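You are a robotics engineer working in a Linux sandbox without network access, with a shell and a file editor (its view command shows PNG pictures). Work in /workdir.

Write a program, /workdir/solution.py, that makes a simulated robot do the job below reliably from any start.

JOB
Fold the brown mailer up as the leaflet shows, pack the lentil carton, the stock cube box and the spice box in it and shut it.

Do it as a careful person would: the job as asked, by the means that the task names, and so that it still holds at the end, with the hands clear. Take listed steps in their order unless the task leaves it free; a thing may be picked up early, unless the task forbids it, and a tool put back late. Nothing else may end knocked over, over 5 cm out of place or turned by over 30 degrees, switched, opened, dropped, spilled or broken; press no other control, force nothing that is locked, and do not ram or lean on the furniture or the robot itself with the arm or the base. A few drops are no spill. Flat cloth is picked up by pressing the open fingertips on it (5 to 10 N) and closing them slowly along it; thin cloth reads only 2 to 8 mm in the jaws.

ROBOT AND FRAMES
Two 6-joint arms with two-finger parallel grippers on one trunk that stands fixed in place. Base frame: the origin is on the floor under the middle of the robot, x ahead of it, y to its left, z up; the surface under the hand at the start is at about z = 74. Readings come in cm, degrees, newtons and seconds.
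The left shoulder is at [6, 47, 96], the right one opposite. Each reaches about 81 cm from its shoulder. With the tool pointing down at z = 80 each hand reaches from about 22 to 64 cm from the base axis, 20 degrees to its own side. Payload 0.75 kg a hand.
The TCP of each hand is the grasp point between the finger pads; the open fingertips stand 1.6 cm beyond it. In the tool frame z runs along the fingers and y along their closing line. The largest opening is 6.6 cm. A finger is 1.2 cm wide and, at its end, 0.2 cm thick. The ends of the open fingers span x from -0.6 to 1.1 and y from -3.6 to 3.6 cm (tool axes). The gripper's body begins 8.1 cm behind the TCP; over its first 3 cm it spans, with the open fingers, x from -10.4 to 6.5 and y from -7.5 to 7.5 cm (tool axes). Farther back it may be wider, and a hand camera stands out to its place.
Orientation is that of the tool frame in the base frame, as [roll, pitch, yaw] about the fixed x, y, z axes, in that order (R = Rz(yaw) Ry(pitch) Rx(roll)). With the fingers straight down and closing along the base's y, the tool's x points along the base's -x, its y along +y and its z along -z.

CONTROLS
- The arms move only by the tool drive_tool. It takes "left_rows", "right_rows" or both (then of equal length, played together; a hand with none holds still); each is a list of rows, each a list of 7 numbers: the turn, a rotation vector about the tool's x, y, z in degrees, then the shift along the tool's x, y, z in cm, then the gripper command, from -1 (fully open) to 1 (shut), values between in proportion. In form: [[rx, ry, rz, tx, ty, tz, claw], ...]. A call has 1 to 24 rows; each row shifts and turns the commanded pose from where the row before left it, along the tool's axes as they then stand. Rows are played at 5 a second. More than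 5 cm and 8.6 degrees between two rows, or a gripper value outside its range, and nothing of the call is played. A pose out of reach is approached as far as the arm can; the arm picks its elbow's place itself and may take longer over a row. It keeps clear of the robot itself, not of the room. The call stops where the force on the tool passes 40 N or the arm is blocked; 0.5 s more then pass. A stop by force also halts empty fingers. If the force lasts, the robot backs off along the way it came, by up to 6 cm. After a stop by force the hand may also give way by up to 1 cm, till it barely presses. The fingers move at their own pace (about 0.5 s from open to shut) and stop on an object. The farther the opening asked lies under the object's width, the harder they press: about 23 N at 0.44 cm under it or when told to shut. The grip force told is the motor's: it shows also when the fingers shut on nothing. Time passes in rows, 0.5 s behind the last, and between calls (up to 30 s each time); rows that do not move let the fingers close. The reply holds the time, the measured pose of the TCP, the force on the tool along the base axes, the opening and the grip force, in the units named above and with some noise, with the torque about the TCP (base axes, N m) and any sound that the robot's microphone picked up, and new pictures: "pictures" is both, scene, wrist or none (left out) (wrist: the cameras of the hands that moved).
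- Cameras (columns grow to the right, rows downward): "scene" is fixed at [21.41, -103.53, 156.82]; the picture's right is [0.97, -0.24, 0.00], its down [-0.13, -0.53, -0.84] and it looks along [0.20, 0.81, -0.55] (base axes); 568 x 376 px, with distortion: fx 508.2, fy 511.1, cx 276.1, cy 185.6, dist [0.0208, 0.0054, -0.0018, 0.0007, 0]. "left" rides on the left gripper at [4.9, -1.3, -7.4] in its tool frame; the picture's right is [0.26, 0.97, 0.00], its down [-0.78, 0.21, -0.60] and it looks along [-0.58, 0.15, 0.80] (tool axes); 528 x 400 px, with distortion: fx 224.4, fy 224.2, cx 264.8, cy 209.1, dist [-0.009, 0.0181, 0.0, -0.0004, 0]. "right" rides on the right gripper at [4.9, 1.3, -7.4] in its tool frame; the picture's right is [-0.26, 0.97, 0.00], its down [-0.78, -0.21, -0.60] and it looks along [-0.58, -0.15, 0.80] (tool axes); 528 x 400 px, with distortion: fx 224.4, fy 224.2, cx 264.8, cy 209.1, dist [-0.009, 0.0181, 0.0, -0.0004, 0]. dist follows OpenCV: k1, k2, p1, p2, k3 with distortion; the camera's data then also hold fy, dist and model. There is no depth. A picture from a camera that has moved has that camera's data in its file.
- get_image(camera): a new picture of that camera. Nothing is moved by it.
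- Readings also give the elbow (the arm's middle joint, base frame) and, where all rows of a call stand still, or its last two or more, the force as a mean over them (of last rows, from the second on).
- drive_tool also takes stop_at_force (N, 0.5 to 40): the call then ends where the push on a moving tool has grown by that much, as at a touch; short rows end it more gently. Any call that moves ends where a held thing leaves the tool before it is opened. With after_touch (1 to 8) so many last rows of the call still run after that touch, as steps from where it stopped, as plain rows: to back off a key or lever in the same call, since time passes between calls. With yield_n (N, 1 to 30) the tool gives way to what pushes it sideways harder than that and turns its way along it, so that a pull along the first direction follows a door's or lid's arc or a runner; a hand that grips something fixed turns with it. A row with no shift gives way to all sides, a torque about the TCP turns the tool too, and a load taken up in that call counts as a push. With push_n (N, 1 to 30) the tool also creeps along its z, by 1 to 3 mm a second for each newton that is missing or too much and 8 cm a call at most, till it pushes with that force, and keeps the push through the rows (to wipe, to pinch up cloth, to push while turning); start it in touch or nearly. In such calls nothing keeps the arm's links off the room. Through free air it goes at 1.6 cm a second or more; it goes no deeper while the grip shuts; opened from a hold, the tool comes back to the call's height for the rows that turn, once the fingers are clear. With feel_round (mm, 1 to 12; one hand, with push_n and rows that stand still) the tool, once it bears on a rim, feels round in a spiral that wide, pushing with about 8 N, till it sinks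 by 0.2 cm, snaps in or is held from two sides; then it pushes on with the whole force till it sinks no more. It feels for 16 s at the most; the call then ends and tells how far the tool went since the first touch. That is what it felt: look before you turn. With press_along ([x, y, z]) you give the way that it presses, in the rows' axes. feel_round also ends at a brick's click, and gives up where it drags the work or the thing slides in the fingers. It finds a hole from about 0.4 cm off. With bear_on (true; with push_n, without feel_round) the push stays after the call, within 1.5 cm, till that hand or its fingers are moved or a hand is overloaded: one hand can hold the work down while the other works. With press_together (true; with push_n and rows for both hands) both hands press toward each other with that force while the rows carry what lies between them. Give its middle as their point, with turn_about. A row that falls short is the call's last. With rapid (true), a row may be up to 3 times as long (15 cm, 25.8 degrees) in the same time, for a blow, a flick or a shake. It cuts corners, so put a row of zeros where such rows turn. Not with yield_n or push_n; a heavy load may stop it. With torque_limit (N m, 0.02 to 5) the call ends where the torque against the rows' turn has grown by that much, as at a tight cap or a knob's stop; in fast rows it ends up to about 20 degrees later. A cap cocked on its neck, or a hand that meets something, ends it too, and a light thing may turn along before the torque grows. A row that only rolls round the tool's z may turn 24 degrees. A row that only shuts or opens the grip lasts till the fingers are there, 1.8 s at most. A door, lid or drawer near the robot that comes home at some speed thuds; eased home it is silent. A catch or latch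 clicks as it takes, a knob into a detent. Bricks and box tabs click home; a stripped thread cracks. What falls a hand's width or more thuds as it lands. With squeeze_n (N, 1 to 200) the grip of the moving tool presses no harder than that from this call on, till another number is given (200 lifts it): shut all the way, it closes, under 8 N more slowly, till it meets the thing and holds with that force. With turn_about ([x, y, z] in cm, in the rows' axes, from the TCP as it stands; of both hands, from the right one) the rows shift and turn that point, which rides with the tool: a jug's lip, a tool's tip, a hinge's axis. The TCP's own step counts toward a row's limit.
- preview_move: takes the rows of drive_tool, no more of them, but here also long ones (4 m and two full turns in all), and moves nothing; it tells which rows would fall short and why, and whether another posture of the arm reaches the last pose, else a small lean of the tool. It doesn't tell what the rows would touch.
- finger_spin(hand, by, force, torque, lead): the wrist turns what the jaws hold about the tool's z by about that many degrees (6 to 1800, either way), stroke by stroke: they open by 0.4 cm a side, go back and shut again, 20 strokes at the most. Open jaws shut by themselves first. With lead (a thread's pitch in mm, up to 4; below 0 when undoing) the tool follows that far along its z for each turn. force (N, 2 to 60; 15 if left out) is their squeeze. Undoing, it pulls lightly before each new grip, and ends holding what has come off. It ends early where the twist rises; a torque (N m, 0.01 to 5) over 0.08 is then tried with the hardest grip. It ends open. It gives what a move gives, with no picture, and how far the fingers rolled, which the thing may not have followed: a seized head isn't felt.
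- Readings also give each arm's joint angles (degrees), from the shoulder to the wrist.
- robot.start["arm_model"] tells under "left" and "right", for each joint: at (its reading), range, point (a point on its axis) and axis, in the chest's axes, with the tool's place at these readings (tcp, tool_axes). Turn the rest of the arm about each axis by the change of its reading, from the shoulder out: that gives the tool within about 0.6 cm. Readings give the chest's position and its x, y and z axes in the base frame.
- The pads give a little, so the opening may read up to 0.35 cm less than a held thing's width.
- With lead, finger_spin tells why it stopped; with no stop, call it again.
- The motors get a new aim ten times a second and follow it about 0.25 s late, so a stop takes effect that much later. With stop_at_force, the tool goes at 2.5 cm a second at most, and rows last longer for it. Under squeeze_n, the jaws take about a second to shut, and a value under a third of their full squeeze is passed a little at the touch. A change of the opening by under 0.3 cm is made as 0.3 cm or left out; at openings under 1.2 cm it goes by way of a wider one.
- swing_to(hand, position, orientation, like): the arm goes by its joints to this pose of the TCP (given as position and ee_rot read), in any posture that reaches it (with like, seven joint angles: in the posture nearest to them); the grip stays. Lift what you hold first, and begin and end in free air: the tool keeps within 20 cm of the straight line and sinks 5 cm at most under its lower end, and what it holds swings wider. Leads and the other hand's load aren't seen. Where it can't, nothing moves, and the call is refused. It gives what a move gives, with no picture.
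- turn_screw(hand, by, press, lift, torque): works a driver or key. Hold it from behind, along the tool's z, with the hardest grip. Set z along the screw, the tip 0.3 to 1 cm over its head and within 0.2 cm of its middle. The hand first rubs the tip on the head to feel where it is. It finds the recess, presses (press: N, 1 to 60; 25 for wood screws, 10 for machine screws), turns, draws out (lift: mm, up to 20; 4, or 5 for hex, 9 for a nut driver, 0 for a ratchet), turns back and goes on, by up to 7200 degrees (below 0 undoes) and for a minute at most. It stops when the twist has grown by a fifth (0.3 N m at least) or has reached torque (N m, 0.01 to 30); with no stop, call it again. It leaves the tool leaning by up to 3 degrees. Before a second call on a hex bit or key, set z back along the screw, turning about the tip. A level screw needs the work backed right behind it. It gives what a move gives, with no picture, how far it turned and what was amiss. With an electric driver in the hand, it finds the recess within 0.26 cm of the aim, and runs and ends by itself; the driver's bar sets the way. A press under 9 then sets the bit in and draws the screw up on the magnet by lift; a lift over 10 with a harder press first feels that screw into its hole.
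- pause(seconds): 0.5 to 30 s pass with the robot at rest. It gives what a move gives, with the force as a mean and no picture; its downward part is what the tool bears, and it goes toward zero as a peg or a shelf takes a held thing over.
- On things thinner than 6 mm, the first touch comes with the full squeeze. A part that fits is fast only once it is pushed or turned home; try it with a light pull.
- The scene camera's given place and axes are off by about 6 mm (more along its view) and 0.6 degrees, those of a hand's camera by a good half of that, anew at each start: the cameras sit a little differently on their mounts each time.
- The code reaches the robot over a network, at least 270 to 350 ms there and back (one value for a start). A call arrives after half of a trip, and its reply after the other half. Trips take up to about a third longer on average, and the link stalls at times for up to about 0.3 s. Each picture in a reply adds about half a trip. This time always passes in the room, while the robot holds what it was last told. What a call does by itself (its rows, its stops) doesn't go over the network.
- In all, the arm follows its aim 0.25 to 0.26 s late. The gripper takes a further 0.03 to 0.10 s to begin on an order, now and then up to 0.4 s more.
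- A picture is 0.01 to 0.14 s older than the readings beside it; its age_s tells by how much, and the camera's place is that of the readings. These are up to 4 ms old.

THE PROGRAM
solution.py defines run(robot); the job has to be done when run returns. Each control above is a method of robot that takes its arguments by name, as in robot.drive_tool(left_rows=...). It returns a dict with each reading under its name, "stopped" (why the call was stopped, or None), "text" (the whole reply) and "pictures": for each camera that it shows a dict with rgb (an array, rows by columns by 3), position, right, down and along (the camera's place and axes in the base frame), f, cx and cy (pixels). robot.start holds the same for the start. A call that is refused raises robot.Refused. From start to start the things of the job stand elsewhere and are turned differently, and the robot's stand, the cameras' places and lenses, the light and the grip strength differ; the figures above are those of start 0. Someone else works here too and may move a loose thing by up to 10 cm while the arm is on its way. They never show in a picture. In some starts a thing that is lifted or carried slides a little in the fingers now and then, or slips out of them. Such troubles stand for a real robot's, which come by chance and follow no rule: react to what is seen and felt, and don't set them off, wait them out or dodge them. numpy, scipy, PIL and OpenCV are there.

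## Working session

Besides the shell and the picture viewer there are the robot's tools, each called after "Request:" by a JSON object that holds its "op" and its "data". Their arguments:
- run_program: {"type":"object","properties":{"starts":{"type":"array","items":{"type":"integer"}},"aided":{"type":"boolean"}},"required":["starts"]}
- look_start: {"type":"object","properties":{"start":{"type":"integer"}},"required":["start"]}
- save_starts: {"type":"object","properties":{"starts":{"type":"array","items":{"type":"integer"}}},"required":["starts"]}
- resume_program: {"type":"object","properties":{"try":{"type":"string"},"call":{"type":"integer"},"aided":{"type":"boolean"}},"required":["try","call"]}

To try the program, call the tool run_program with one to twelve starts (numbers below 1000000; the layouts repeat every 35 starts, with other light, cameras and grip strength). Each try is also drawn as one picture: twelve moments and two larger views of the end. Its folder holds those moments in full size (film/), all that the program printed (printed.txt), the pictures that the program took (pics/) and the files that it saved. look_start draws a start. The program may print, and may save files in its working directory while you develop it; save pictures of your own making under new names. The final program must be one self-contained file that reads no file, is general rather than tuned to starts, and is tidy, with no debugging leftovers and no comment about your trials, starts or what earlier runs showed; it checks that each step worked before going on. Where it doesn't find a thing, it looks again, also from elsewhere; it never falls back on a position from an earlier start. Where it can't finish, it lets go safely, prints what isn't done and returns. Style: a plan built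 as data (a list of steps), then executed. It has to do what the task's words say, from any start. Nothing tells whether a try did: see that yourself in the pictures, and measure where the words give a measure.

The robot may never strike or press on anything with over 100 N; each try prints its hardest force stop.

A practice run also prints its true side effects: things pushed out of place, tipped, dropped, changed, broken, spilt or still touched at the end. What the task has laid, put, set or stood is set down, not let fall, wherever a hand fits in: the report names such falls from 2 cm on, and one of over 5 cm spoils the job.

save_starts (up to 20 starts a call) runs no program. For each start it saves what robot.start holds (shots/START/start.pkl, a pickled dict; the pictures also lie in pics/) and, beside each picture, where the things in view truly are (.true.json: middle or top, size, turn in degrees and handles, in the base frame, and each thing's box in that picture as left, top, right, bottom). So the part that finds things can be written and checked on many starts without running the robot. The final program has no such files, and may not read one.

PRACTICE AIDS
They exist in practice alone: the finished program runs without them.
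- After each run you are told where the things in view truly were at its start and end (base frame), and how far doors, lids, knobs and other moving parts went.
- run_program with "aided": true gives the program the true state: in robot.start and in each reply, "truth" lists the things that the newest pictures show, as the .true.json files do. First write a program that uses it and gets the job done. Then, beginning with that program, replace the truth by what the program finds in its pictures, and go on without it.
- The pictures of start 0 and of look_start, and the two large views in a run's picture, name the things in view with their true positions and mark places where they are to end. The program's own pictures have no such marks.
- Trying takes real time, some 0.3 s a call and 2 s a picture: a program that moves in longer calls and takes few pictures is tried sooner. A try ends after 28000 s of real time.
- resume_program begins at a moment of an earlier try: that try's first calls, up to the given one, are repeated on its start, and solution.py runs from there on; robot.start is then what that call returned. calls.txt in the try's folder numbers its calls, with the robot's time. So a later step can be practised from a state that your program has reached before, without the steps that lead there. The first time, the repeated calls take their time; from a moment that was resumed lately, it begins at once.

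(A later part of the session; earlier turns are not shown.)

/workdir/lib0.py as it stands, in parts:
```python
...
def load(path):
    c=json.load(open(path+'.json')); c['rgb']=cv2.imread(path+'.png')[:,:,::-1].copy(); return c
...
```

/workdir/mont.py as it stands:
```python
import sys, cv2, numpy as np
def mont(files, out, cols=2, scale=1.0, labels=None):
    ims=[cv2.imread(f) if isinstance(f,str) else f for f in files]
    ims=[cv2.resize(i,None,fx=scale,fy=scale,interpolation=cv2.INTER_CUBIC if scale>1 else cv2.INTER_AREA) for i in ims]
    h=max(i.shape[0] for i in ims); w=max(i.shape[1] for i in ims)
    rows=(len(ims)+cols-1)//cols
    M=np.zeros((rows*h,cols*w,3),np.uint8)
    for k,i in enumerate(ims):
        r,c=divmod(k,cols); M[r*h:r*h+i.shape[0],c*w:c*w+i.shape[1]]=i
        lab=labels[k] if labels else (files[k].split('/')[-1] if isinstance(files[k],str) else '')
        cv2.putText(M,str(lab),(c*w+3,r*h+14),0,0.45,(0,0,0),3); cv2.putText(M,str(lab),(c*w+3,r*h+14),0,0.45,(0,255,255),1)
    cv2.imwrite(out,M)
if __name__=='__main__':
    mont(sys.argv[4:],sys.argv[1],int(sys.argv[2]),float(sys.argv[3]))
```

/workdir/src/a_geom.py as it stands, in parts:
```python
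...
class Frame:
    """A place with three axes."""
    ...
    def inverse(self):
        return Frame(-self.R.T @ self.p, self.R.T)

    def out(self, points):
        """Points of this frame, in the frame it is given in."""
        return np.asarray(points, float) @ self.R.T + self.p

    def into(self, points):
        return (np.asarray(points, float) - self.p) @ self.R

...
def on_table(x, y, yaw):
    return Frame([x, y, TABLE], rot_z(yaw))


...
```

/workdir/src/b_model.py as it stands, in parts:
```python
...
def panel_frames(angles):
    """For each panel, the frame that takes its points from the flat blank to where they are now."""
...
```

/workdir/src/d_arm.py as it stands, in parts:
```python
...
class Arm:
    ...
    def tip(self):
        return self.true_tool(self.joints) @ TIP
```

```bash
cd /workdir && sed -n '/^25 /,$p' runs/076_start121/dev.txt | cut -c1-220 | head -24; sed -n '/^29 /,$p' runs/076_start112/dev.txt | cut -c1-220 | sed -n 14,32p; python3 view.py 076.121 '#640-665' | tail -1
```

```text
25 crease the tuck flap #550
  try
  look [39.2  1.4] -1.1 q[0.64] err [-0.2 -0.1] 0.1 flap=60/60 Rt=90/81 Ri=90/98
26 fold the left wing in #567
  try
  look [39.8  1.5] -2.0 q[0.64] err [ 0.4 -0. ] -0.8 Lw=76/95 Rt=90/81 Ri=90/98
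27 fold the right wing in #586
  try
  look [39.9  1.5] -1.8 q[0.65] err [0.4 0. ] -0.7 Lw=78/95 Rt=90/81 Ri=90/98 Rw=58/98
28 set the box straight #602
  try
  look [39.   1.1] 0.6 q[0.68] err [ 0.4 -0. ] -0.4 Lw=80/95 Rt=90/81 Ri=90/98 Rw=60/98
29 shut the lid #613
  try
   [tuck1708] [-0.4  0. ] 0.4 t0 Lt=93 Li=86 Lw=95 Rt=81 Rw=98 | l [-1.4  9.2  6.6] e[ 0.6 -0.1  0.2] w4.96 F[-2.  0. 20.]
   [tuck1715] [-0.4 -0.1] 0.4 t0 Lt=93 Li=86 Lw=95 Rt=81 Rw=98 | l [-1.4  9.2  6.6] e[ 0.6 -0.1  0.2] w4.98 F[-0.  0. 20.]
   [tuck1716] [-0.4 -0.1] 0.4 t0 lid=12 flap=63 Lt=93 Li=86 Lw=95 Rt=81 Rw=98 | l [-1.4  9.2  6.6] e[ 0.6 -0.1  0.2] w4.98 F[-3.  0. 18.]
   [tuck1718] [-0.4 -0.1] 0.4 t0 lid=68 Lt=93 Li=86 Lw=95 Rt=81 Ri=98 Rw=98 | l [-1.4  9.2  6.6] e[ 0.6 -0.1  0.2] w4.96 F[-0.  0. 20.] r [-1.5 -1.1 10.8] e[ 0.5 -0.4 -0.1] w3.49 F[ 5.  6. -3.]
   [tuck1721] [-0.4 -0.1] 0.4 t0 lid=86 flap=49 Lt=93 Li=86 Lw=95 Rt=81 Ri=98 Rw=98 | l [-1.4  9.2  6.6] e[ 0.6 -0.1  0.2] w4.98 F[-1. -2. 19.] r [-2.7 -0.9  8.4] e[ 0.5 -0.2  0.4] w3.4 F[-0. -2. 11.]
   [tuck1724] [-0.4  0. ] 0.4 t0 lid=87 flap=47 Lt=93 Lw=95 Rt=81 Ri=98 Rw=98 | r [-2.7 -0.9  8.3] e[ 0.4 -0.2  0.4] w3.38 F[-0. -1.  9.]
   [shut1744] [-0.7 -0.1] -0.7 t0 lid=72 Lw=95 Rt=81 Ri=98 Rw=98 | r [-5.3 -0.7  8.5] e[-0.1  0.1 -0.1] w6.05 F[-0. -1. -3.]
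   [shut1747] [-0.7 -0.1] -0.7 t0 lid=85 Lw=95 Rt=81 Ri=98 Rw=98 | r [-5.6 -0.7  6.8] e[-0.1  0.  -0. ] w6.05 F[-2. -3.  4.]
   [shut1749] [-0.7 -0.1] -0.7 t0 lid=86 flap=54 Lw=95 Rt=81 Ri=98 Rw=98 | r [-5.6 -0.6  6.6] e[0.1 0.1 0.2] w6.07 F[-3. -4. 10.]
   [shut1749] [-0.7 -0.1] -0.7 t0 lid=86 flap=49 Lw=95 Rt=81 Ri=98 Rw=98 | r [-5.5 -0.6  6.5] e[0.1 0.2 0.1] w6.07 F[-2. -3. 14.]
   [shut1749] [1.  0.1] 1.7 t0 lid=87 flap=45 Lt=81 Rt=82 Ri=97 | r [-5.3 -0.6  6.4] e[0.3 0.1 0. ] w6.01 F[ 1.  0. 14.]
   [shut1754] [0.9 0.1] 1.6 t0 lid=54 flap=50 Lt=81 Li=98 Rt=82 Ri=97 |
  look [39.9  1.1] 1.6 q[0.85] err [-0. -0.] -0.4 lid=55/54 flap=49/50 Lt=90/81 Li=90/98 Rt=90/82 Ri=90/97
  try
   [tuck1708] [0. 0.] 0.4 t0 Lt=81 Li=98 Rt=82 Ri=97 | l [-2.1  9.4  9.3] e[-0.1  0.1  0.1] w5.0 F[-4.  2.  3.]
   [tuck1708] [0. 0.] 0.4 t0 Lt=81 Li=98 Rt=82 Ri=97 | l [-2.   9.3  7.7] e[-0.   0.   0.2] w5.0 F[-4.  2.  3.]
   [tuck1708] [0. 0.] 0.4 t0 Lt=81 Li=98 Rt=82 Ri=97 | l [-1.9  9.3  6.7] e[ 0.1 -0.1  0.3] w5.0 F[-4.  2.  6.]
   [tuck1708] [0.1 0. ] 0.4 t0 Lt=81 Li=98 Rt=82 Ri=97 | l [-1.6  9.4  6.6] e[0.4 0.1 0.1] w5.02 F[-6.  7. 26.]
   [tuck1710] [0.1 0. ] 0.4 t0 Lt=81 Li=98 Rt=82 Ri=97 | l [-1.5  9.4  6.6] e[0.5 0.1 0.1] w5.03 F[-7.  6. 25.]
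   [tuck1710] [0.1 0. ] 0.4 t0 Lt=81 Li=98 Rt=82 Ri=97 | l [-1.5  9.4  6.6] e[0.5 0.  0.1] w5.03 F[-6.  6. 24.]
   [tuck1711] [0.1 0. ] 0.4 t0 Lt=81 Li=98 Rt=82 Ri=97 | l [-1.5  9.4  6.6] e[0.5 0.  0.1] w5.03 F[-6.  5. 23.]
   [tuck1711] [0.1 0. ] 0.4 t0 lid=62 flap=52 Lt=81 Li=98 Rt=82 Ri=97 | l [-1.5  9.4  6.6] e[0.5 0.  0.1] w5.03 F[-5.  5. 24.] r [-4.9 -0.7 10.6] e[0.2 0.1 0.1] w5.1 F[ 5.  4. -1.]
   [tuck1711] [0.1 0. ] 0.4 t0 lid=69 flap=54 Lt=81 Li=98 Rt=82 Ri=97 | l [-1.5  9.4  6.6] e[0.5 0.  0.1] w5.03 F[-5.  5. 24.] r [-5.4 -0.7  9.2] e[0.2 0.  0. ] w5.1 F[0. 0. 4.]
   [tuck1712] [0.1 0. ] 0.4 t0 lid=71 flap=75 Lt=81 Li=98 Rt=82 Ri=97 | l [-1.5  9.4  6.6] e[0.5 0.  0.1] w5.03 F[-4.  4. 24.] r [-4.4 -0.8  8.1] e[ 0.1 -0.1 -0.3] w6.03 F[-2. -2.  3.]
   [tuck1712] [0.1 0. ] 0.4 t0 lid=70 flap=82 Lt=81 Li=98 Rt=82 Ri=97 | l [-1.5  9.3  6.6] e[0.5 0.  0.1] w5.03 F[-3.  4. 24.] r [-4.1 -0.9  8.1] e[ 0.2 -0.2 -0.3] w5.91 F[0. 2. 3.]
   [tuck1712] [0.1 0. ] 0.4 t0 lid=68 flap=90 Lt=81 Li=98 Rt=82 Ri=97 | l [-1.5  9.3  6.6] e[0.5 0.  0.1] w5.03 F[-3.  4. 22.] r [-3.8 -1.   8.4] e[ 0.1 -0.3 -0.3] w5.54 F[-3.  0. -3.]
   [tuck1712] [0.2 0. ] 0.4 t0 lid=66 flap=95 Lt=81 Li=98 Rt=82 Ri=97 | l [-1.5  9.3  6.6] e[ 0.5 -0.   0.1] w5.03 F[-3.  4. 23.] r [-3.4 -1.   8.8] e[ 0.  -0.2 -0.7] w5.2 F[-4. -4. -4.]
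   [tuck1712] [ 0.6 -0. ] 2.2 t0 lid=61 flap=100 Lt=81 Li=98 Rt=82 Ri=97 | l [-1.3  9.5  6.4] e[0.8 0.2 0. ] w5.0 F[-2.  3. 21.] r [-2.4 -1.  10.1] e[ 0.3 -0.3 -0.2] w4.79 F[-3. -1. -5.]
   [tuck1712] [ 0.6 -0. ] 2.2 t0 flap=108 Lt=81 Li=98 Rt=82 Ri=97 | l [-1.2  9.5  6.4] e[0.8 0.2 0. ] w5.0 F[-2.  2. 21.] r [-1.9 -1.  10.7] e[ 0.1 -0.2 -0.4] w4.24 F[-3. -2. -3.]
runs/076_start121 12
```

View /workdir/v/a.png

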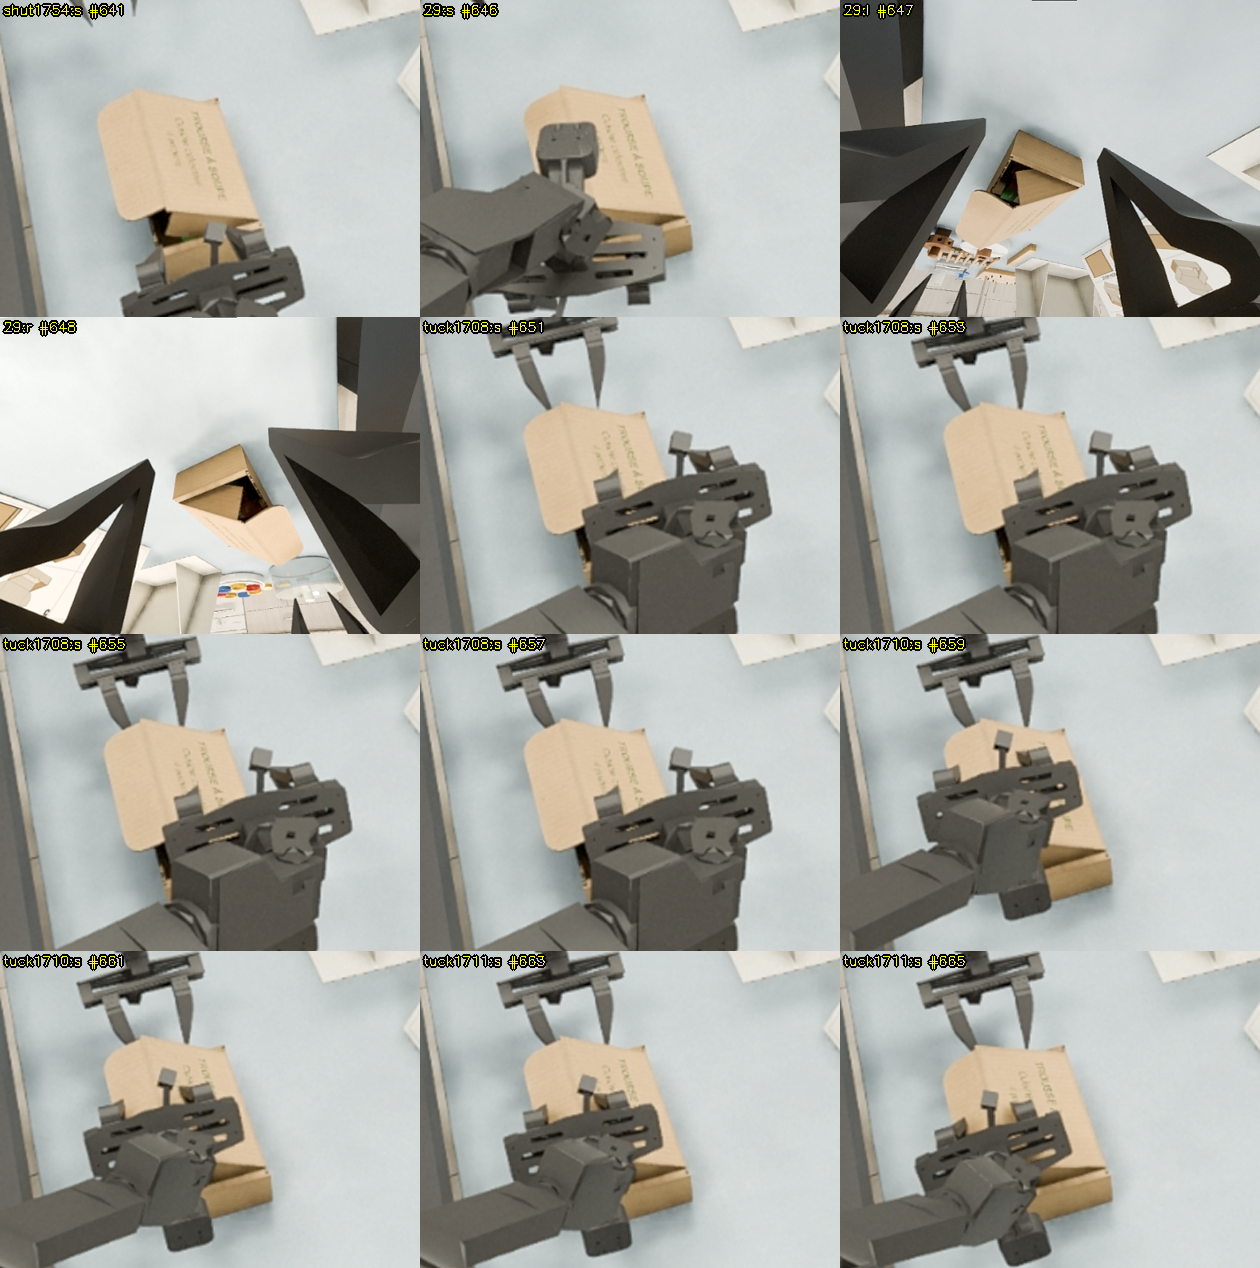

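```bash
cd /workdir && sed -n '/^29 /,$p' runs/076_start112/dev.txt | cut -c1-220 | sed -n 33,37p; for s in 106 107 113 116 118 119 121 112 120; do echo $s $(grep -A0 "tuck_flap:171[56]\|loose_flap" runs/076_start$s/moves.txt | head -3 | tail -2| cut -c1-230 | sed 's/l \[.*\] r \[/r [/'); grep -B1 "^29 " runs/076_start$s/dev.txt | head -1 | cut -c1-100; done; sed -n 1,60p src/g_track.py
```

```text
   [tuck1712] [ 2.  -0.3] 6.9 t0 flap=103 Lt=82 Li=98 Rt=82 Ri=97 | l [-1.2  9.5  6.4] e[ 0.8  0.2 -0.1] w5.0 F[-3.  6. 16.] r [-1.4 -0.9 11.1] e[ 0.1 -0.2 -0.4] w3.87 F[-4. -2. -4.]
   [tuck1721] [ 3.9 -0.3] 7.3 t0 lid=66 flap=64 Lt=82 Li=98 Rt=82 Ri=97 | l [-1.8 10.1  4.7] e[ 0.2  0.8 -1.7] w5.0 F[1. 1. 3.] r [-1.2 -1.5 10.1] e[ 0.9 -0.7 -0.5] w3.51 F[1. 0. 4.]
   [tuck1721] [ 3.9 -0.3] 7.3 t0 lid=68 flap=64 Lt=82 Li=98 Rt=82 Ri=97 | l [-1.8 10.1  4.6] e[ 0.2  0.8 -1.8] w5.0 F[-0. -0.  2.] r [-1.5 -1.5  9.5] e[ 0.9 -0.8 -0.5] w3.51 F[1. 1. 3.]
   [tuck1721] [ 3.9 -0.3] 7.3 t0 lid=71 flap=64 Lt=82 Li=98 Rt=82 Ri=97 | l [-1.8 10.2  4.6] e[ 0.2  0.8 -1.8] w5.0 F[1. 0. 2.] r [-1.8 -1.4  9. ] e[ 0.9 -0.7 -0.4] w3.52 F[2. 1. 3.]
   [tuck1721] [ 3.9 -0.3] 7.3 t0 lid=73 flap=64 Lt=82 Li=98 Rt=82 Ri=97 | l [-1.8 10.2  4.6] e[ 0.2  0.9 -1.8] w5.0 F[-0.  1.  1.] r [-2.2 -1.3  8.4] e[ 0.8 -0.5 -0.2] w3.52 F[1. 0. 4.]
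106 #621 tuck_flap:1716 r [ 5.3 -0.7 16. ] e[0.3 0. 0.3] r1 w5.04 F[-8. -4. 7.]
  look [39.1  1.3] -0.4 q[0.7] err [ 0.  -0.1] 0.2 Lt=90/83 Li=90/97 Rt=90/83 Ri=90/96 Rw=103/96
107 #653 tuck_flap:1716 r [ 5.4 -0.8 16.5] e[ 0.4 -0.1 0.9] r1 w5.08 F[-8. -5. 10.]
  look [38.9  1.1] 0.1 q[0.75] err [0.5 0. ] 0.2 Rt=90/83 Ri=90/96
113 #613 tuck_flap:1716 r [ 5.3 -0.7 16.2] e[ 0.3 -0. 0.5] r1 w5.07 F[-7. -4. 8.]
  look [39.   1.3] 0.1 q[0.85] err [ 0.3 -0.1] 0.0 Rt=90/82 Ri=90/97
116 #641 tuck_flap:1716 r [ 5.5 -0.8 16. ] e[ 0.5 -0.1 0.4] r1 w5.07 F[-7. -4. 6.]
  look [39.2  1.5] 0.5 q[0.74] err [0.3 0.2] 0.5 Rt=90/82 Ri=90/97
118 #643 tuck_flap:1716 r [ 5.4 -0.8 16.1] e[ 0.4 -0.1 0.4] r1 w5.04 F[-8. -5. 6.]
  look [39.2  1.6] -1.7 q[0.64] err [0.1 0.1] 0.3 Rt=90/82 Ri=90/97 Rw=101/96
119 #605 tuck_flap:1716 r [ 5.4 -0.7 16.2] e[ 0.4 -0. 0.5] r1 w5.09 F[-7. -4. 8.]
  look [39.2  1.5] 0.1 q[0.71] err [0.2 0.1] 0.1 Rt=90/83 Ri=90/96 Rw=62/95
121 #619 tuck_flap:1716 r [ 5.8 -1. 16.1] e[ 0.8 -0.3 0.4] r2 w5.02 F[-7. -5. 8.]
  look [39.   1.1] 0.6 q[0.68] err [ 0.4 -0. ] -0.4 Lw=80/95 Rt=90/81 Ri=90/98 Rw=60/98
112 -- #677 loose_flap:2072 r [ 5.6 -0.8 16.5] e[ 0.6 -0.1 0.8] r1 w5.08 F[-8. -5. 9.]
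  look [39.  1.] 0.3 q[0.73] err [ 0.3 -0.1] -0.2 Lt=90/81 Li=90/98 Rt=90/82 Ri=90/97
120 -- #639 loose_flap:2072 r [ 5.5 -0.7 16.5] e[0.5 0. 0.8] r2 w5.08 F[-8. -5. 10.]
  look [38.9  1. ] -0.2 q[0.75] err [0.2 0.1] 0.4 Rt=90/82 Ri=90/97


# ---------------------------------------------------------------- following the mailer as it is folded

RIMS = {name: np.concatenate([np.linspace([*a, CARD / 2], [*b, CARD / 2], 1 + int(np.hypot(*np.subtract(b, a)) / 3),
                                          endpoint=False) for a, b in zip(panel[3], np.roll(panel[3], -1, axis=0))])
        for name, panel in PANELS.items()}
RIM_ENDS = np.cumsum([len(rim) for rim in RIMS.values()])[:-1]


def mailer_rims(box, angles):
    frames = panel_frames(angles)
    return box.out(np.concatenate([frames[name].out(rim) for name, rim in RIMS.items()]))


def mailer_mask(picture, rims, shrink=1):
    """The pixels that the mailer covers, in the picture shrunk by that factor."""
    mask = np.zeros(picture.grey[::shrink, ::shrink].shape, np.uint8)
    for rim in np.split(np.round(16 / shrink * picture.project(rims)).astype(np.int32), RIM_ENDS):
        cv2.fillPoly(mask, [rim], 1, shift=4)
    return mask


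def rough_fit(pictures, box, angles, doubts):
    """Climbs to the place and angles that cover most brown; very doubtful angles are tried over their whole range."""
    names = list(doubts)
    spread = np.r_[2.0, 2.0, 6.0, [doubts[name] for name in names]]
    start = np.r_[0.0, 0.0, 0.0, [angles.get(name, 0.0) for name in names]]

    browns = [picture.brown[::2, ::2] * (2 * np.linalg.norm(picture.frame.p - box.p) / picture.focal[0]) ** 2
              for picture in pictures]

    def score(x):
        rims = mailer_rims(box.shifted(*x[:3]), {**angles, **dict(zip(names, x[3:]))})
        fit = sum(brown[mailer_mask(picture, rims, 2) > 0].sum() for picture, brown in zip(pictures, browns))
        return fit - 1.5 * np.minimum(((x - start) / spread) ** 2, 3).sum()

    best, x = score(start), start
    for scale in (2, 1, 1, 0.5, 0.25):
        for _ in range(5):
            before = best
            for index, step in enumerate(scale * np.r_[1.5, 1.5, 4, np.full(len(names), 6)]):
                values = [x[index] - step, x[index] + step]
                if spread[index] >= 25 and scale >= 1:
                    values = np.arange(-10, 111, 8)
                elif index >= 3 and scale > 1:
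                    values = []
                for value in values:
                    trial = np.r_[x[:index], value, x[index + 1:]]
                    result = score(trial)
                    if result > best:
                        best, x = result, trial
            if best < before + 2:
                break
    return box.shifted(*x[:3]), {**angles, **dict(zip(names, x[3:]))}


def fine_fit(pictures, box, angles, expected, doubts):
    """Fits the place and the angles to the edges against the background; also tells what share of them fits."""
    names = list(doubts)
```

```bash
cd /workdir && python3 view.py 076.121 '#614-623' | tail -1; cp v/a.png v/b.png; python3 view.py 076.107 '#648-657' | tail -1; python3 - <<'EOF'
from PIL import Image
a=Image.open('/workdir/v/b.png'); b=Image.open('/workdir/v/a.png'); print(a.size,b.size)
c=Image.new('RGB',(max(a.width,b.width),a.height+b.height)); c.paste(a,(0,0)); c.paste(b,(0,a.height)); c.save('/workdir/v/c.png')
EOF
```

```text
runs/076_start121 4
runs/076_start107 3
(1280, 968) (1280, 968)
```

View /workdir/v/c.png

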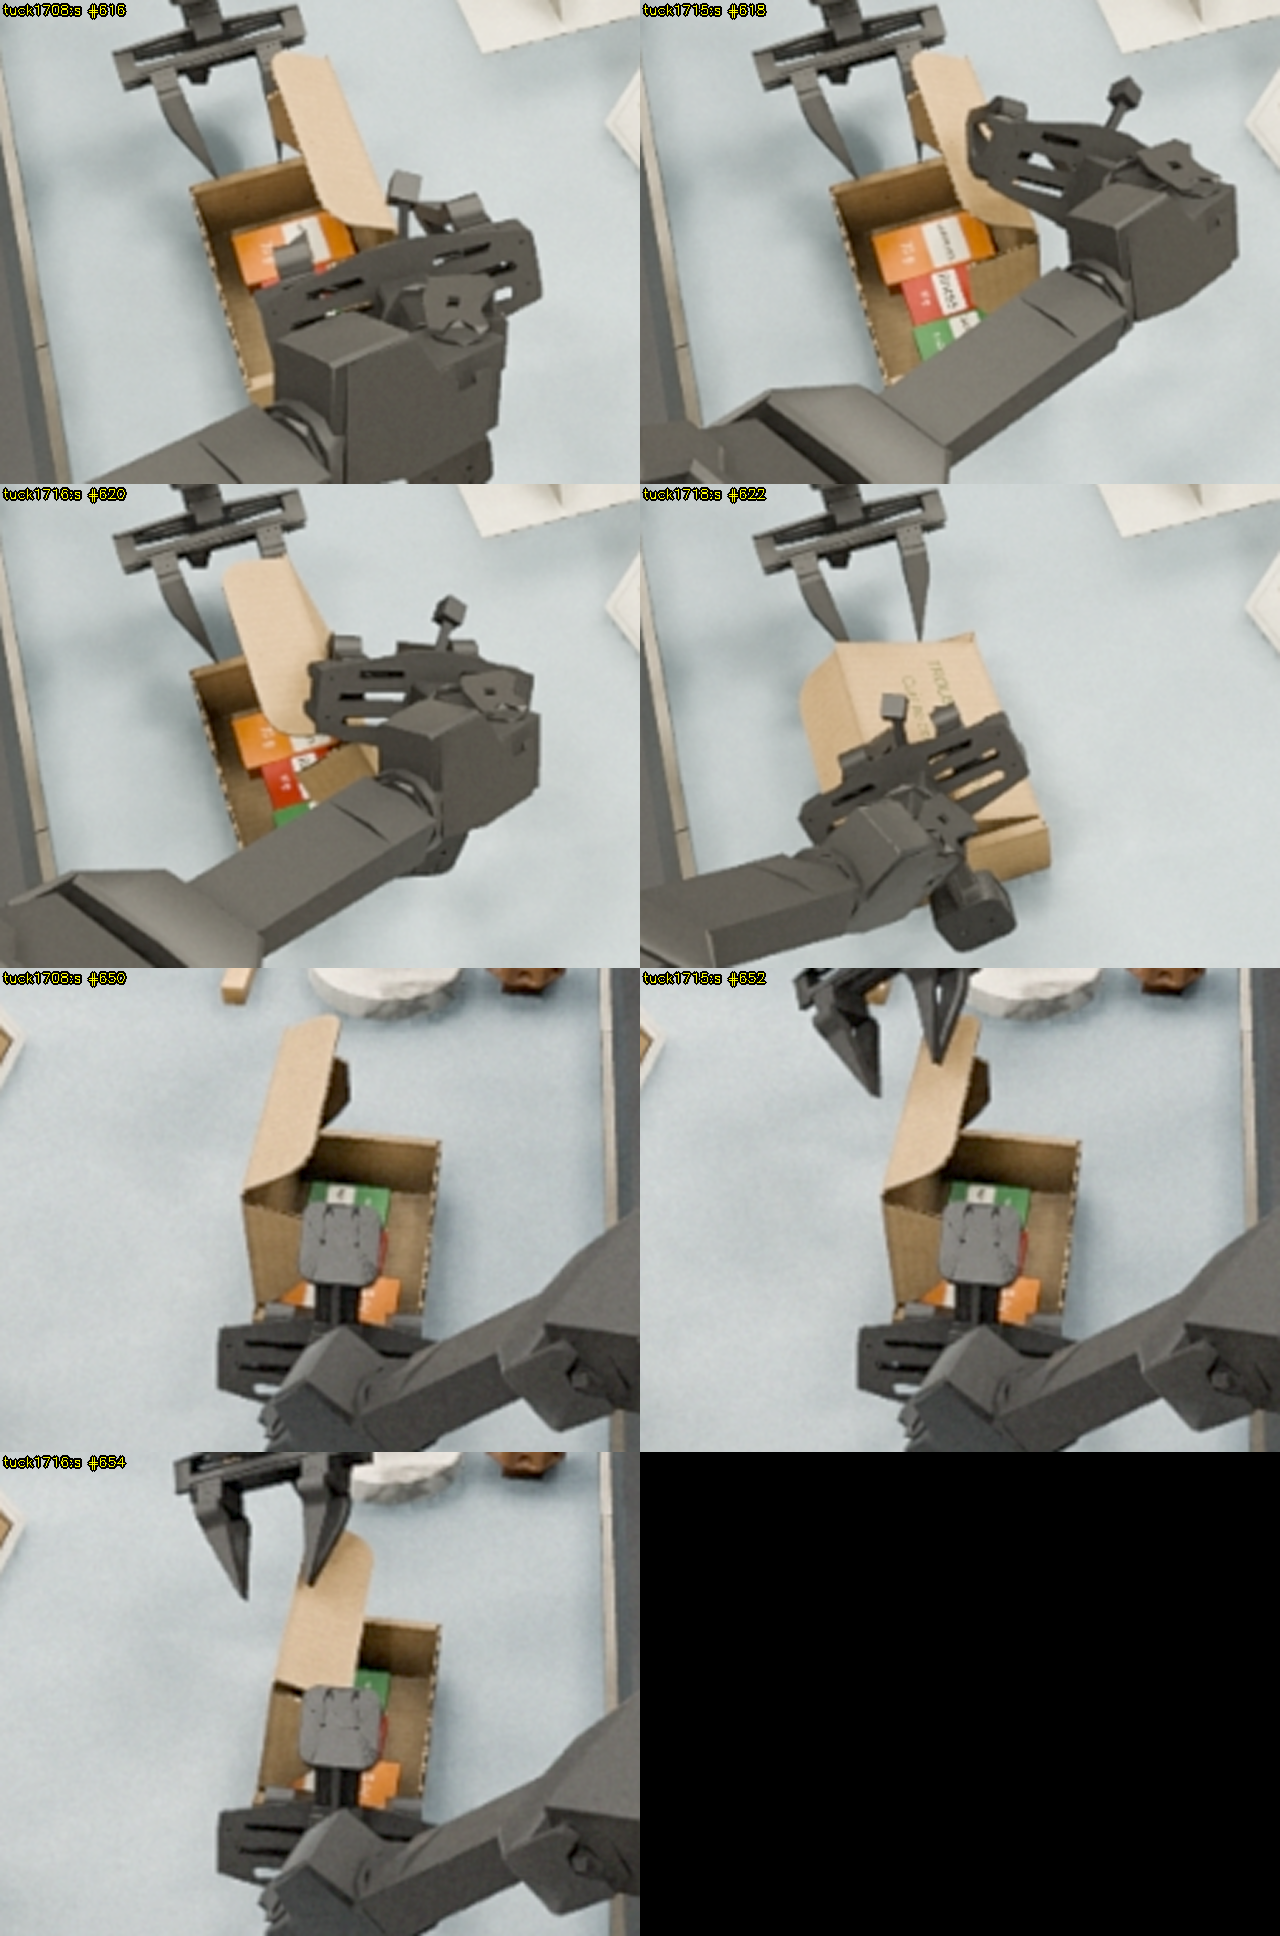

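```bash
cd /workdir && cat > t34.py <<'EOF'
import pickle,glob,sys,numpy as np
from dry import *
LONG={'lid':'lid','tuck flap':'flap'}
def true_box(T):
    m=T.get('brown mailer'); ys=[m['yaw']+90]
    for k,off in (('front wall',-90),('back wall',90),('left outer wall',0),('right outer wall',180)):
        t=T.get('brown mailer '+k)
        if t and 'axis' in t: ys.append((np.degrees(np.arctan2(t['axis'][1],t['axis'][0]))+off-ys[0]+180)%360-180+ys[0])
    return on_table(*m['centre'][:2],np.mean(ys))
for run in sys.argv[1:]:
  for d in sorted(glob.glob(f'runs/{run}_start*')):
    L=pickle.load(open(d+'/log.pkl','rb')); out=[]
    for l in L:
        if not l['tag'].startswith(('tuck','loos')) or l['cam']!='scene' or 'brown mailer' not in l['truth']: continue
        T=l['truth']; A={v:T['brown mailer '+k]['now'] for k,v in LONG.items() if 'brown mailer '+k in T}
        if len(A)<2: continue
        box=Frame(*l['gauge'])@true_box(T); p,R,w=l['tips']['right']; tip=box.inverse()@Frame(p,R)
        f=panel_frames({'back':90,**A}); ends=[tip.out((-0.5,s*w/2,0)) for s in (1,-1)]; a=min(ends,key=lambda e:f['flap'].into(e)[0]*-1)
        q=f['flap'].into(a)
        if abs(q[2])<1.6 and abs(q[1])<4 and A['lid']<60: out.append(f"{A['lid']:.0f}/{A['flap']:.0f}:d{q[0]-23.18:.1f},{-q[2]:.1f}")
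        if A['lid']>60: break
    print(d[5:],' '.join(out[:11]))
EOF
python3 t34.py 073 075 076
```

```text
073_start13 -1/63:d3.9,0.7 4/69:d4.0,0.1 5/80:d3.6,-0.0 5/92:d3.4,-0.0 1/108:d3.3,-0.1 3/109:d3.1,-0.1 11/110:d3.5,-0.0 19/110:d3.5,0.0 28/110:d3.4,0.1 37/111:d3.4,0.1 52/109:d3.4,0.1
073_start19 -1/61:d3.9,1.4 -1/61:d3.8,0.3 4/68:d3.8,0.0 6/78:d3.4,-0.0 5/93:d3.3,-0.1 2/112:d3.1,-0.1 4/109:d3.2,-0.1 11/109:d3.4,-0.0 19/108:d3.4,0.0 27/108:d3.4,-0.0 37/109:d3.5,-0.0
073_start21 -1/60:d4.1,1.3 -0/60:d3.8,0.5 5/71:d3.8,0.3 6/84:d3.3,0.3 5/100:d3.1,0.3 2/116:d3.0,0.3 6/114:d2.9,0.2 11/114:d3.5,0.4 18/113:d3.5,0.4 26/115:d3.6,0.3 36/114:d3.6,0.3
073_start22 -1/60:d4.0,1.3 -1/60:d4.0,0.3 4/67:d3.8,0.0 6/77:d3.3,-0.0 6/96:d3.1,0.0 3/112:d2.8,0.0 6/113:d2.9,0.1 12/109:d3.4,0.1 20/108:d3.5,0.1 29/107:d3.5,0.2 37/108:d3.5,0.2
073_start23 -1/60:d4.0,1.3 -1/60:d4.0,0.4 4/68:d3.6,0.2 7/78:d3.2,0.1 6/96:d3.0,0.2 4/115:d2.7,0.2 6/115:d2.7,0.2 11/113:d3.4,0.2 19/113:d3.4,0.2 27/113:d3.4,0.1 36/115:d3.4,0.1
073_start26 -1/62:d4.1,1.4 -1/62:d3.9,0.4 5/71:d3.8,0.2 6/82:d3.2,0.2 6/98:d3.0,0.2 4/116:d2.9,0.2 8/110:d2.9,0.1 13/109:d3.3,0.2 22/110:d3.2,0.2 29/110:d3.4,0.2 39/112:d3.4,0.1
073_start27 -1/61:d4.0,1.3 -1/61:d4.0,0.4 4/69:d3.8,0.1 6/81:d3.4,0.1 6/98:d3.2,0.1 3/116:d3.0,0.1 7/111:d2.9,0.1 12/109:d3.3,0.1 20/108:d3.5,0.2 29/110:d3.5,0.2 38/111:d3.5,0.2
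073_start28 
073_start29 -1/60:d3.8,1.5 -1/60:d3.8,0.5 4/67:d3.7,0.1 6/78:d3.3,0.1 6/96:d3.0,0.1 4/116:d2.7,0.1 6/112:d2.8,0.1 7/117:d3.7,0.2 14/118:d3.7,0.1 21/119:d3.8,0.1 31/121:d3.8,0.1
073_start30 -1/60:d4.2,1.2 -1/60:d4.1,0.3 4/70:d4.0,0.2 6/83:d3.7,0.1 6/97:d3.5,0.1 2/114:d3.5,-0.0 5/112:d3.2,0.0 12/112:d3.5,0.1 20/111:d3.5,0.0 29/110:d3.4,0.0 38/111:d3.4,-0.0
073_start32 -1/61:d4.2,1.4 -0/61:d3.9,0.5 4/71:d3.9,0.4 6/82:d3.5,0.2 6/97:d3.3,0.2 3/116:d3.2,0.1 5/120:d3.4,0.2 13/120:d3.5,0.2 21/119:d3.5,0.2 29/118:d3.5,0.2 38/118:d3.5,0.2
073_start33 -1/61:d4.1,1.3 -1/61:d4.1,0.5 4/72:d3.9,0.3 6/84:d3.7,0.3 6/100:d3.5,0.2 2/116:d3.3,0.1 5/114:d3.3,0.2 12/115:d3.4,0.2 20/114:d3.4,0.1 28/115:d3.5,0.1 37/116:d3.6,0.1
075_start100 -2/60:d3.7,0.7 -0/77:d4.5,0.3 -0/90:d4.6,0.2 -0/98:d4.4,0.2 -0/112:d3.6,-0.0 -0/112:d3.6,-0.0 -0/113:d3.6,-0.1 -0/114:d3.5,-0.1 -0/115:d3.5,-0.1 -0/115:d3.6,-0.1 -3/116:d4.0,0.0
075_start101 -1/62:d4.0,1.5 -1/62:d3.9,0.6 -1/80:d4.9,0.2 1/88:d4.7,0.2 1/100:d4.5,0.1 -0/113:d3.9,0.0 -0/113:d3.9,0.0 -0/113:d3.8,-0.0 -0/113:d3.8,-0.0 -1/113:d3.8,-0.0 -1/114:d3.7,-0.0
075_start102 -1/60:d3.8,1.0 -1/74:d4.5,0.3 2/85:d4.1,0.2 2/96:d3.9,0.2 0/113:d3.4,0.0 -0/113:d3.4,0.0 -0/113:d3.5,0.0 -0/113:d3.5,0.1 -0/113:d3.5,0.0 -0/113:d3.5,0.0 -1/113:d3.8,0.1
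075_start103 0/60:d3.7,0.8 2/76:d4.3,0.3 2/90:d4.4,0.2 2/98:d4.2,0.1 1/113:d3.6,-0.1 1/114:d3.5,-0.1 1/114:d3.5,-0.1 1/115:d3.5,-0.2 1/116:d3.5,-0.2 1/116:d3.5,-0.2 2/113:d4.2,0.0
075_start104 -1/60:d3.7,0.6 0/76:d4.4,0.4 0/89:d4.4,0.3 1/102:d4.2,0.2 -0/115:d3.7,0.0 -0/115:d3.7,0.0 -0/115:d3.7,0.0 -0/115:d3.7,0.0 -0/115:d3.7,0.0 -0/115:d3.7,0.0 -2/116:d4.0,0.1
075_start105 -1/60:d3.7,1.4 -1/60:d3.8,0.6 -1/77:d4.7,0.2 -1/89:d4.8,0.2 -0/102:d4.5,0.1 0/112:d4.2,0.1 0/112:d4.2,0.0 0/112:d4.2,0.0 0/112:d4.3,0.0 -0/112:d4.3,0.1 -0/112:d4.2,0.1
075_start106 
075_start107 6/105:d1.1,-0.0
075_start108 -1/60:d3.7,1.6 6/110:d1.5,0.1 44/119:d3.8,0.0
075_start109 -1/62:d4.1,1.3 4/112:d2.7,-0.0 48/112:d3.6,0.1
075_start110 6/116:d1.8,0.1 49/115:d3.1,0.2
075_start111 4/108:d1.6,-0.1 56/110:d1.8,-0.1
076_start106 -1/60:d4.0,1.4 6/116:d2.1,0.1 47/127:d3.4,0.1
076_start107 -1/60:d3.5,1.6 7/102:d1.2,-0.0 48/116:d2.9,-0.2
076_start112 7/102:d1.3,-0.0 56/85:d2.2,0.1
076_start113 5/112:d1.9,0.1 50/116:d2.7,-0.3
076_start114 -1/61:d4.1,1.5 4/110:d2.6,-0.1 47/90:d3.6,0.0
076_start115 4/114:d2.6,0.1 46/94:d3.6,0.1
076_start116 -1/60:d3.8,1.6 4/114:d2.0,-0.0 48/116:d3.2,0.0
076_start117 6/104:d1.4,0.0 52/89:d2.8,-0.0
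076_start118 -1/62:d3.8,1.6 4/109:d2.4,-0.0 46/118:d3.4,0.1
076_start119 -1/60:d3.7,1.5 5/116:d1.9,0.2 46/127:d3.4,0.2
076_start120 -1/61:d3.9,1.5 6/100:d1.4,-0.1 53/84:d2.7,-0.0
076_start121 12/63:d-0.4,-0.5
```

```bash
cd /workdir && for s in 115 106 107 116; do echo "== $s"; sed -n '/^23 /,/^25 /p' runs/076_start$s/dev.txt | grep "inside\|try\|^2"; done; grep -h -A2 "^2[67] fold" runs/07[356]_*/dev.txt | grep -o "[LR]w=[0-9]*/[0-9]*" | awk -F'[=/]' '{print $2}' | sort -n | tr '\n' ' '
```

```text
== 115
23 pack the spice box #475
  try
  inside q[0.97] err [0.1 0. ] 0.5 le 2.9..8.0 st -8.8..-4.1 sp -3.0..1.5
24 make room for the wings #499
  try
  inside q[0.93] err [0.1 0. ] 0.5 le 2.4..7.5 st -7.7..-2.2 sp -2.5..2.1
  try
  inside q[0.97] err [0.1 0. ] 0.5 le 2.4..7.5 st -7.6..-2.1 sp -2.5..2.1
  try
  inside q[0.96] err [ 0.1 -0. ] 0.5 le 2.4..7.5 st -7.2..-2.7 sp -2.5..2.1
25 crease the tuck flap #559
== 106
23 pack the spice box #483
  try
  inside q[0.97] err [-0. -0.] 0.4 le 2.6..7.8 st -8.9..-4.4 sp -3.4..1.1
24 make room for the wings #505
  try
  inside q[0.99] err [-0.1 -0.1] 0.1 le 2.1..7.2 st -7.8..-3.2 sp -2.9..1.7
  try
  inside q[0.97] err [-0.1 -0. ] 0.2 le 2.2..7.3 st -7.2..-2.7 sp -2.5..2.0
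25 crease the tuck flap #555
== 107
23 pack the spice box #515
  try
  inside q[0.96] err [ 0.1 -0.1] 0.1 le 2.4..7.6 st -8.9..-4.3 sp -3.1..1.5
24 make room for the wings #536
  try
  inside q[0.99] err [ 0.1 -0.2] 0.1 le 2.1..7.1 st -7.8..-3.1 sp -2.8..1.8
  try
  inside q[0.95] err [ 0.1 -0.2] 0.2 le 2.1..7.1 st -7.5..-2.9 sp -2.7..1.9
25 crease the tuck flap #583
== 116
23 pack the spice box #502
  try
  inside q[0.96] err [-0.1  0. ] 0.4 le 2.3..7.6 st -8.9..-4.4 sp -3.2..1.4
24 make room for the wings #526
  try
  inside q[0.97] err [-0.1 -0.1] 0.3 le 2.2..7.3 st -7.7..-3.1 sp -2.8..1.8
  try
  inside q[0.94] err [-0.1 -0.1] 0.3 le 2.2..7.3 st -7.5..-2.9 sp -2.7..1.9
25 crease the tuck flap #573
37 58 59 60 60 61 63 67 67 73 73 73 73 74 74 76 78 87 87 88 89 89 89 90 91 91 92 92 92 93 93 93 94 96 96 96 96 96 97 97 97 97 97 98 98 98 98 98 98 98 98 98 99 99 99 99 99 99 99 99 100 100 100 100 100 100 101 101 101 101 101 102 102 102 102 103 
```

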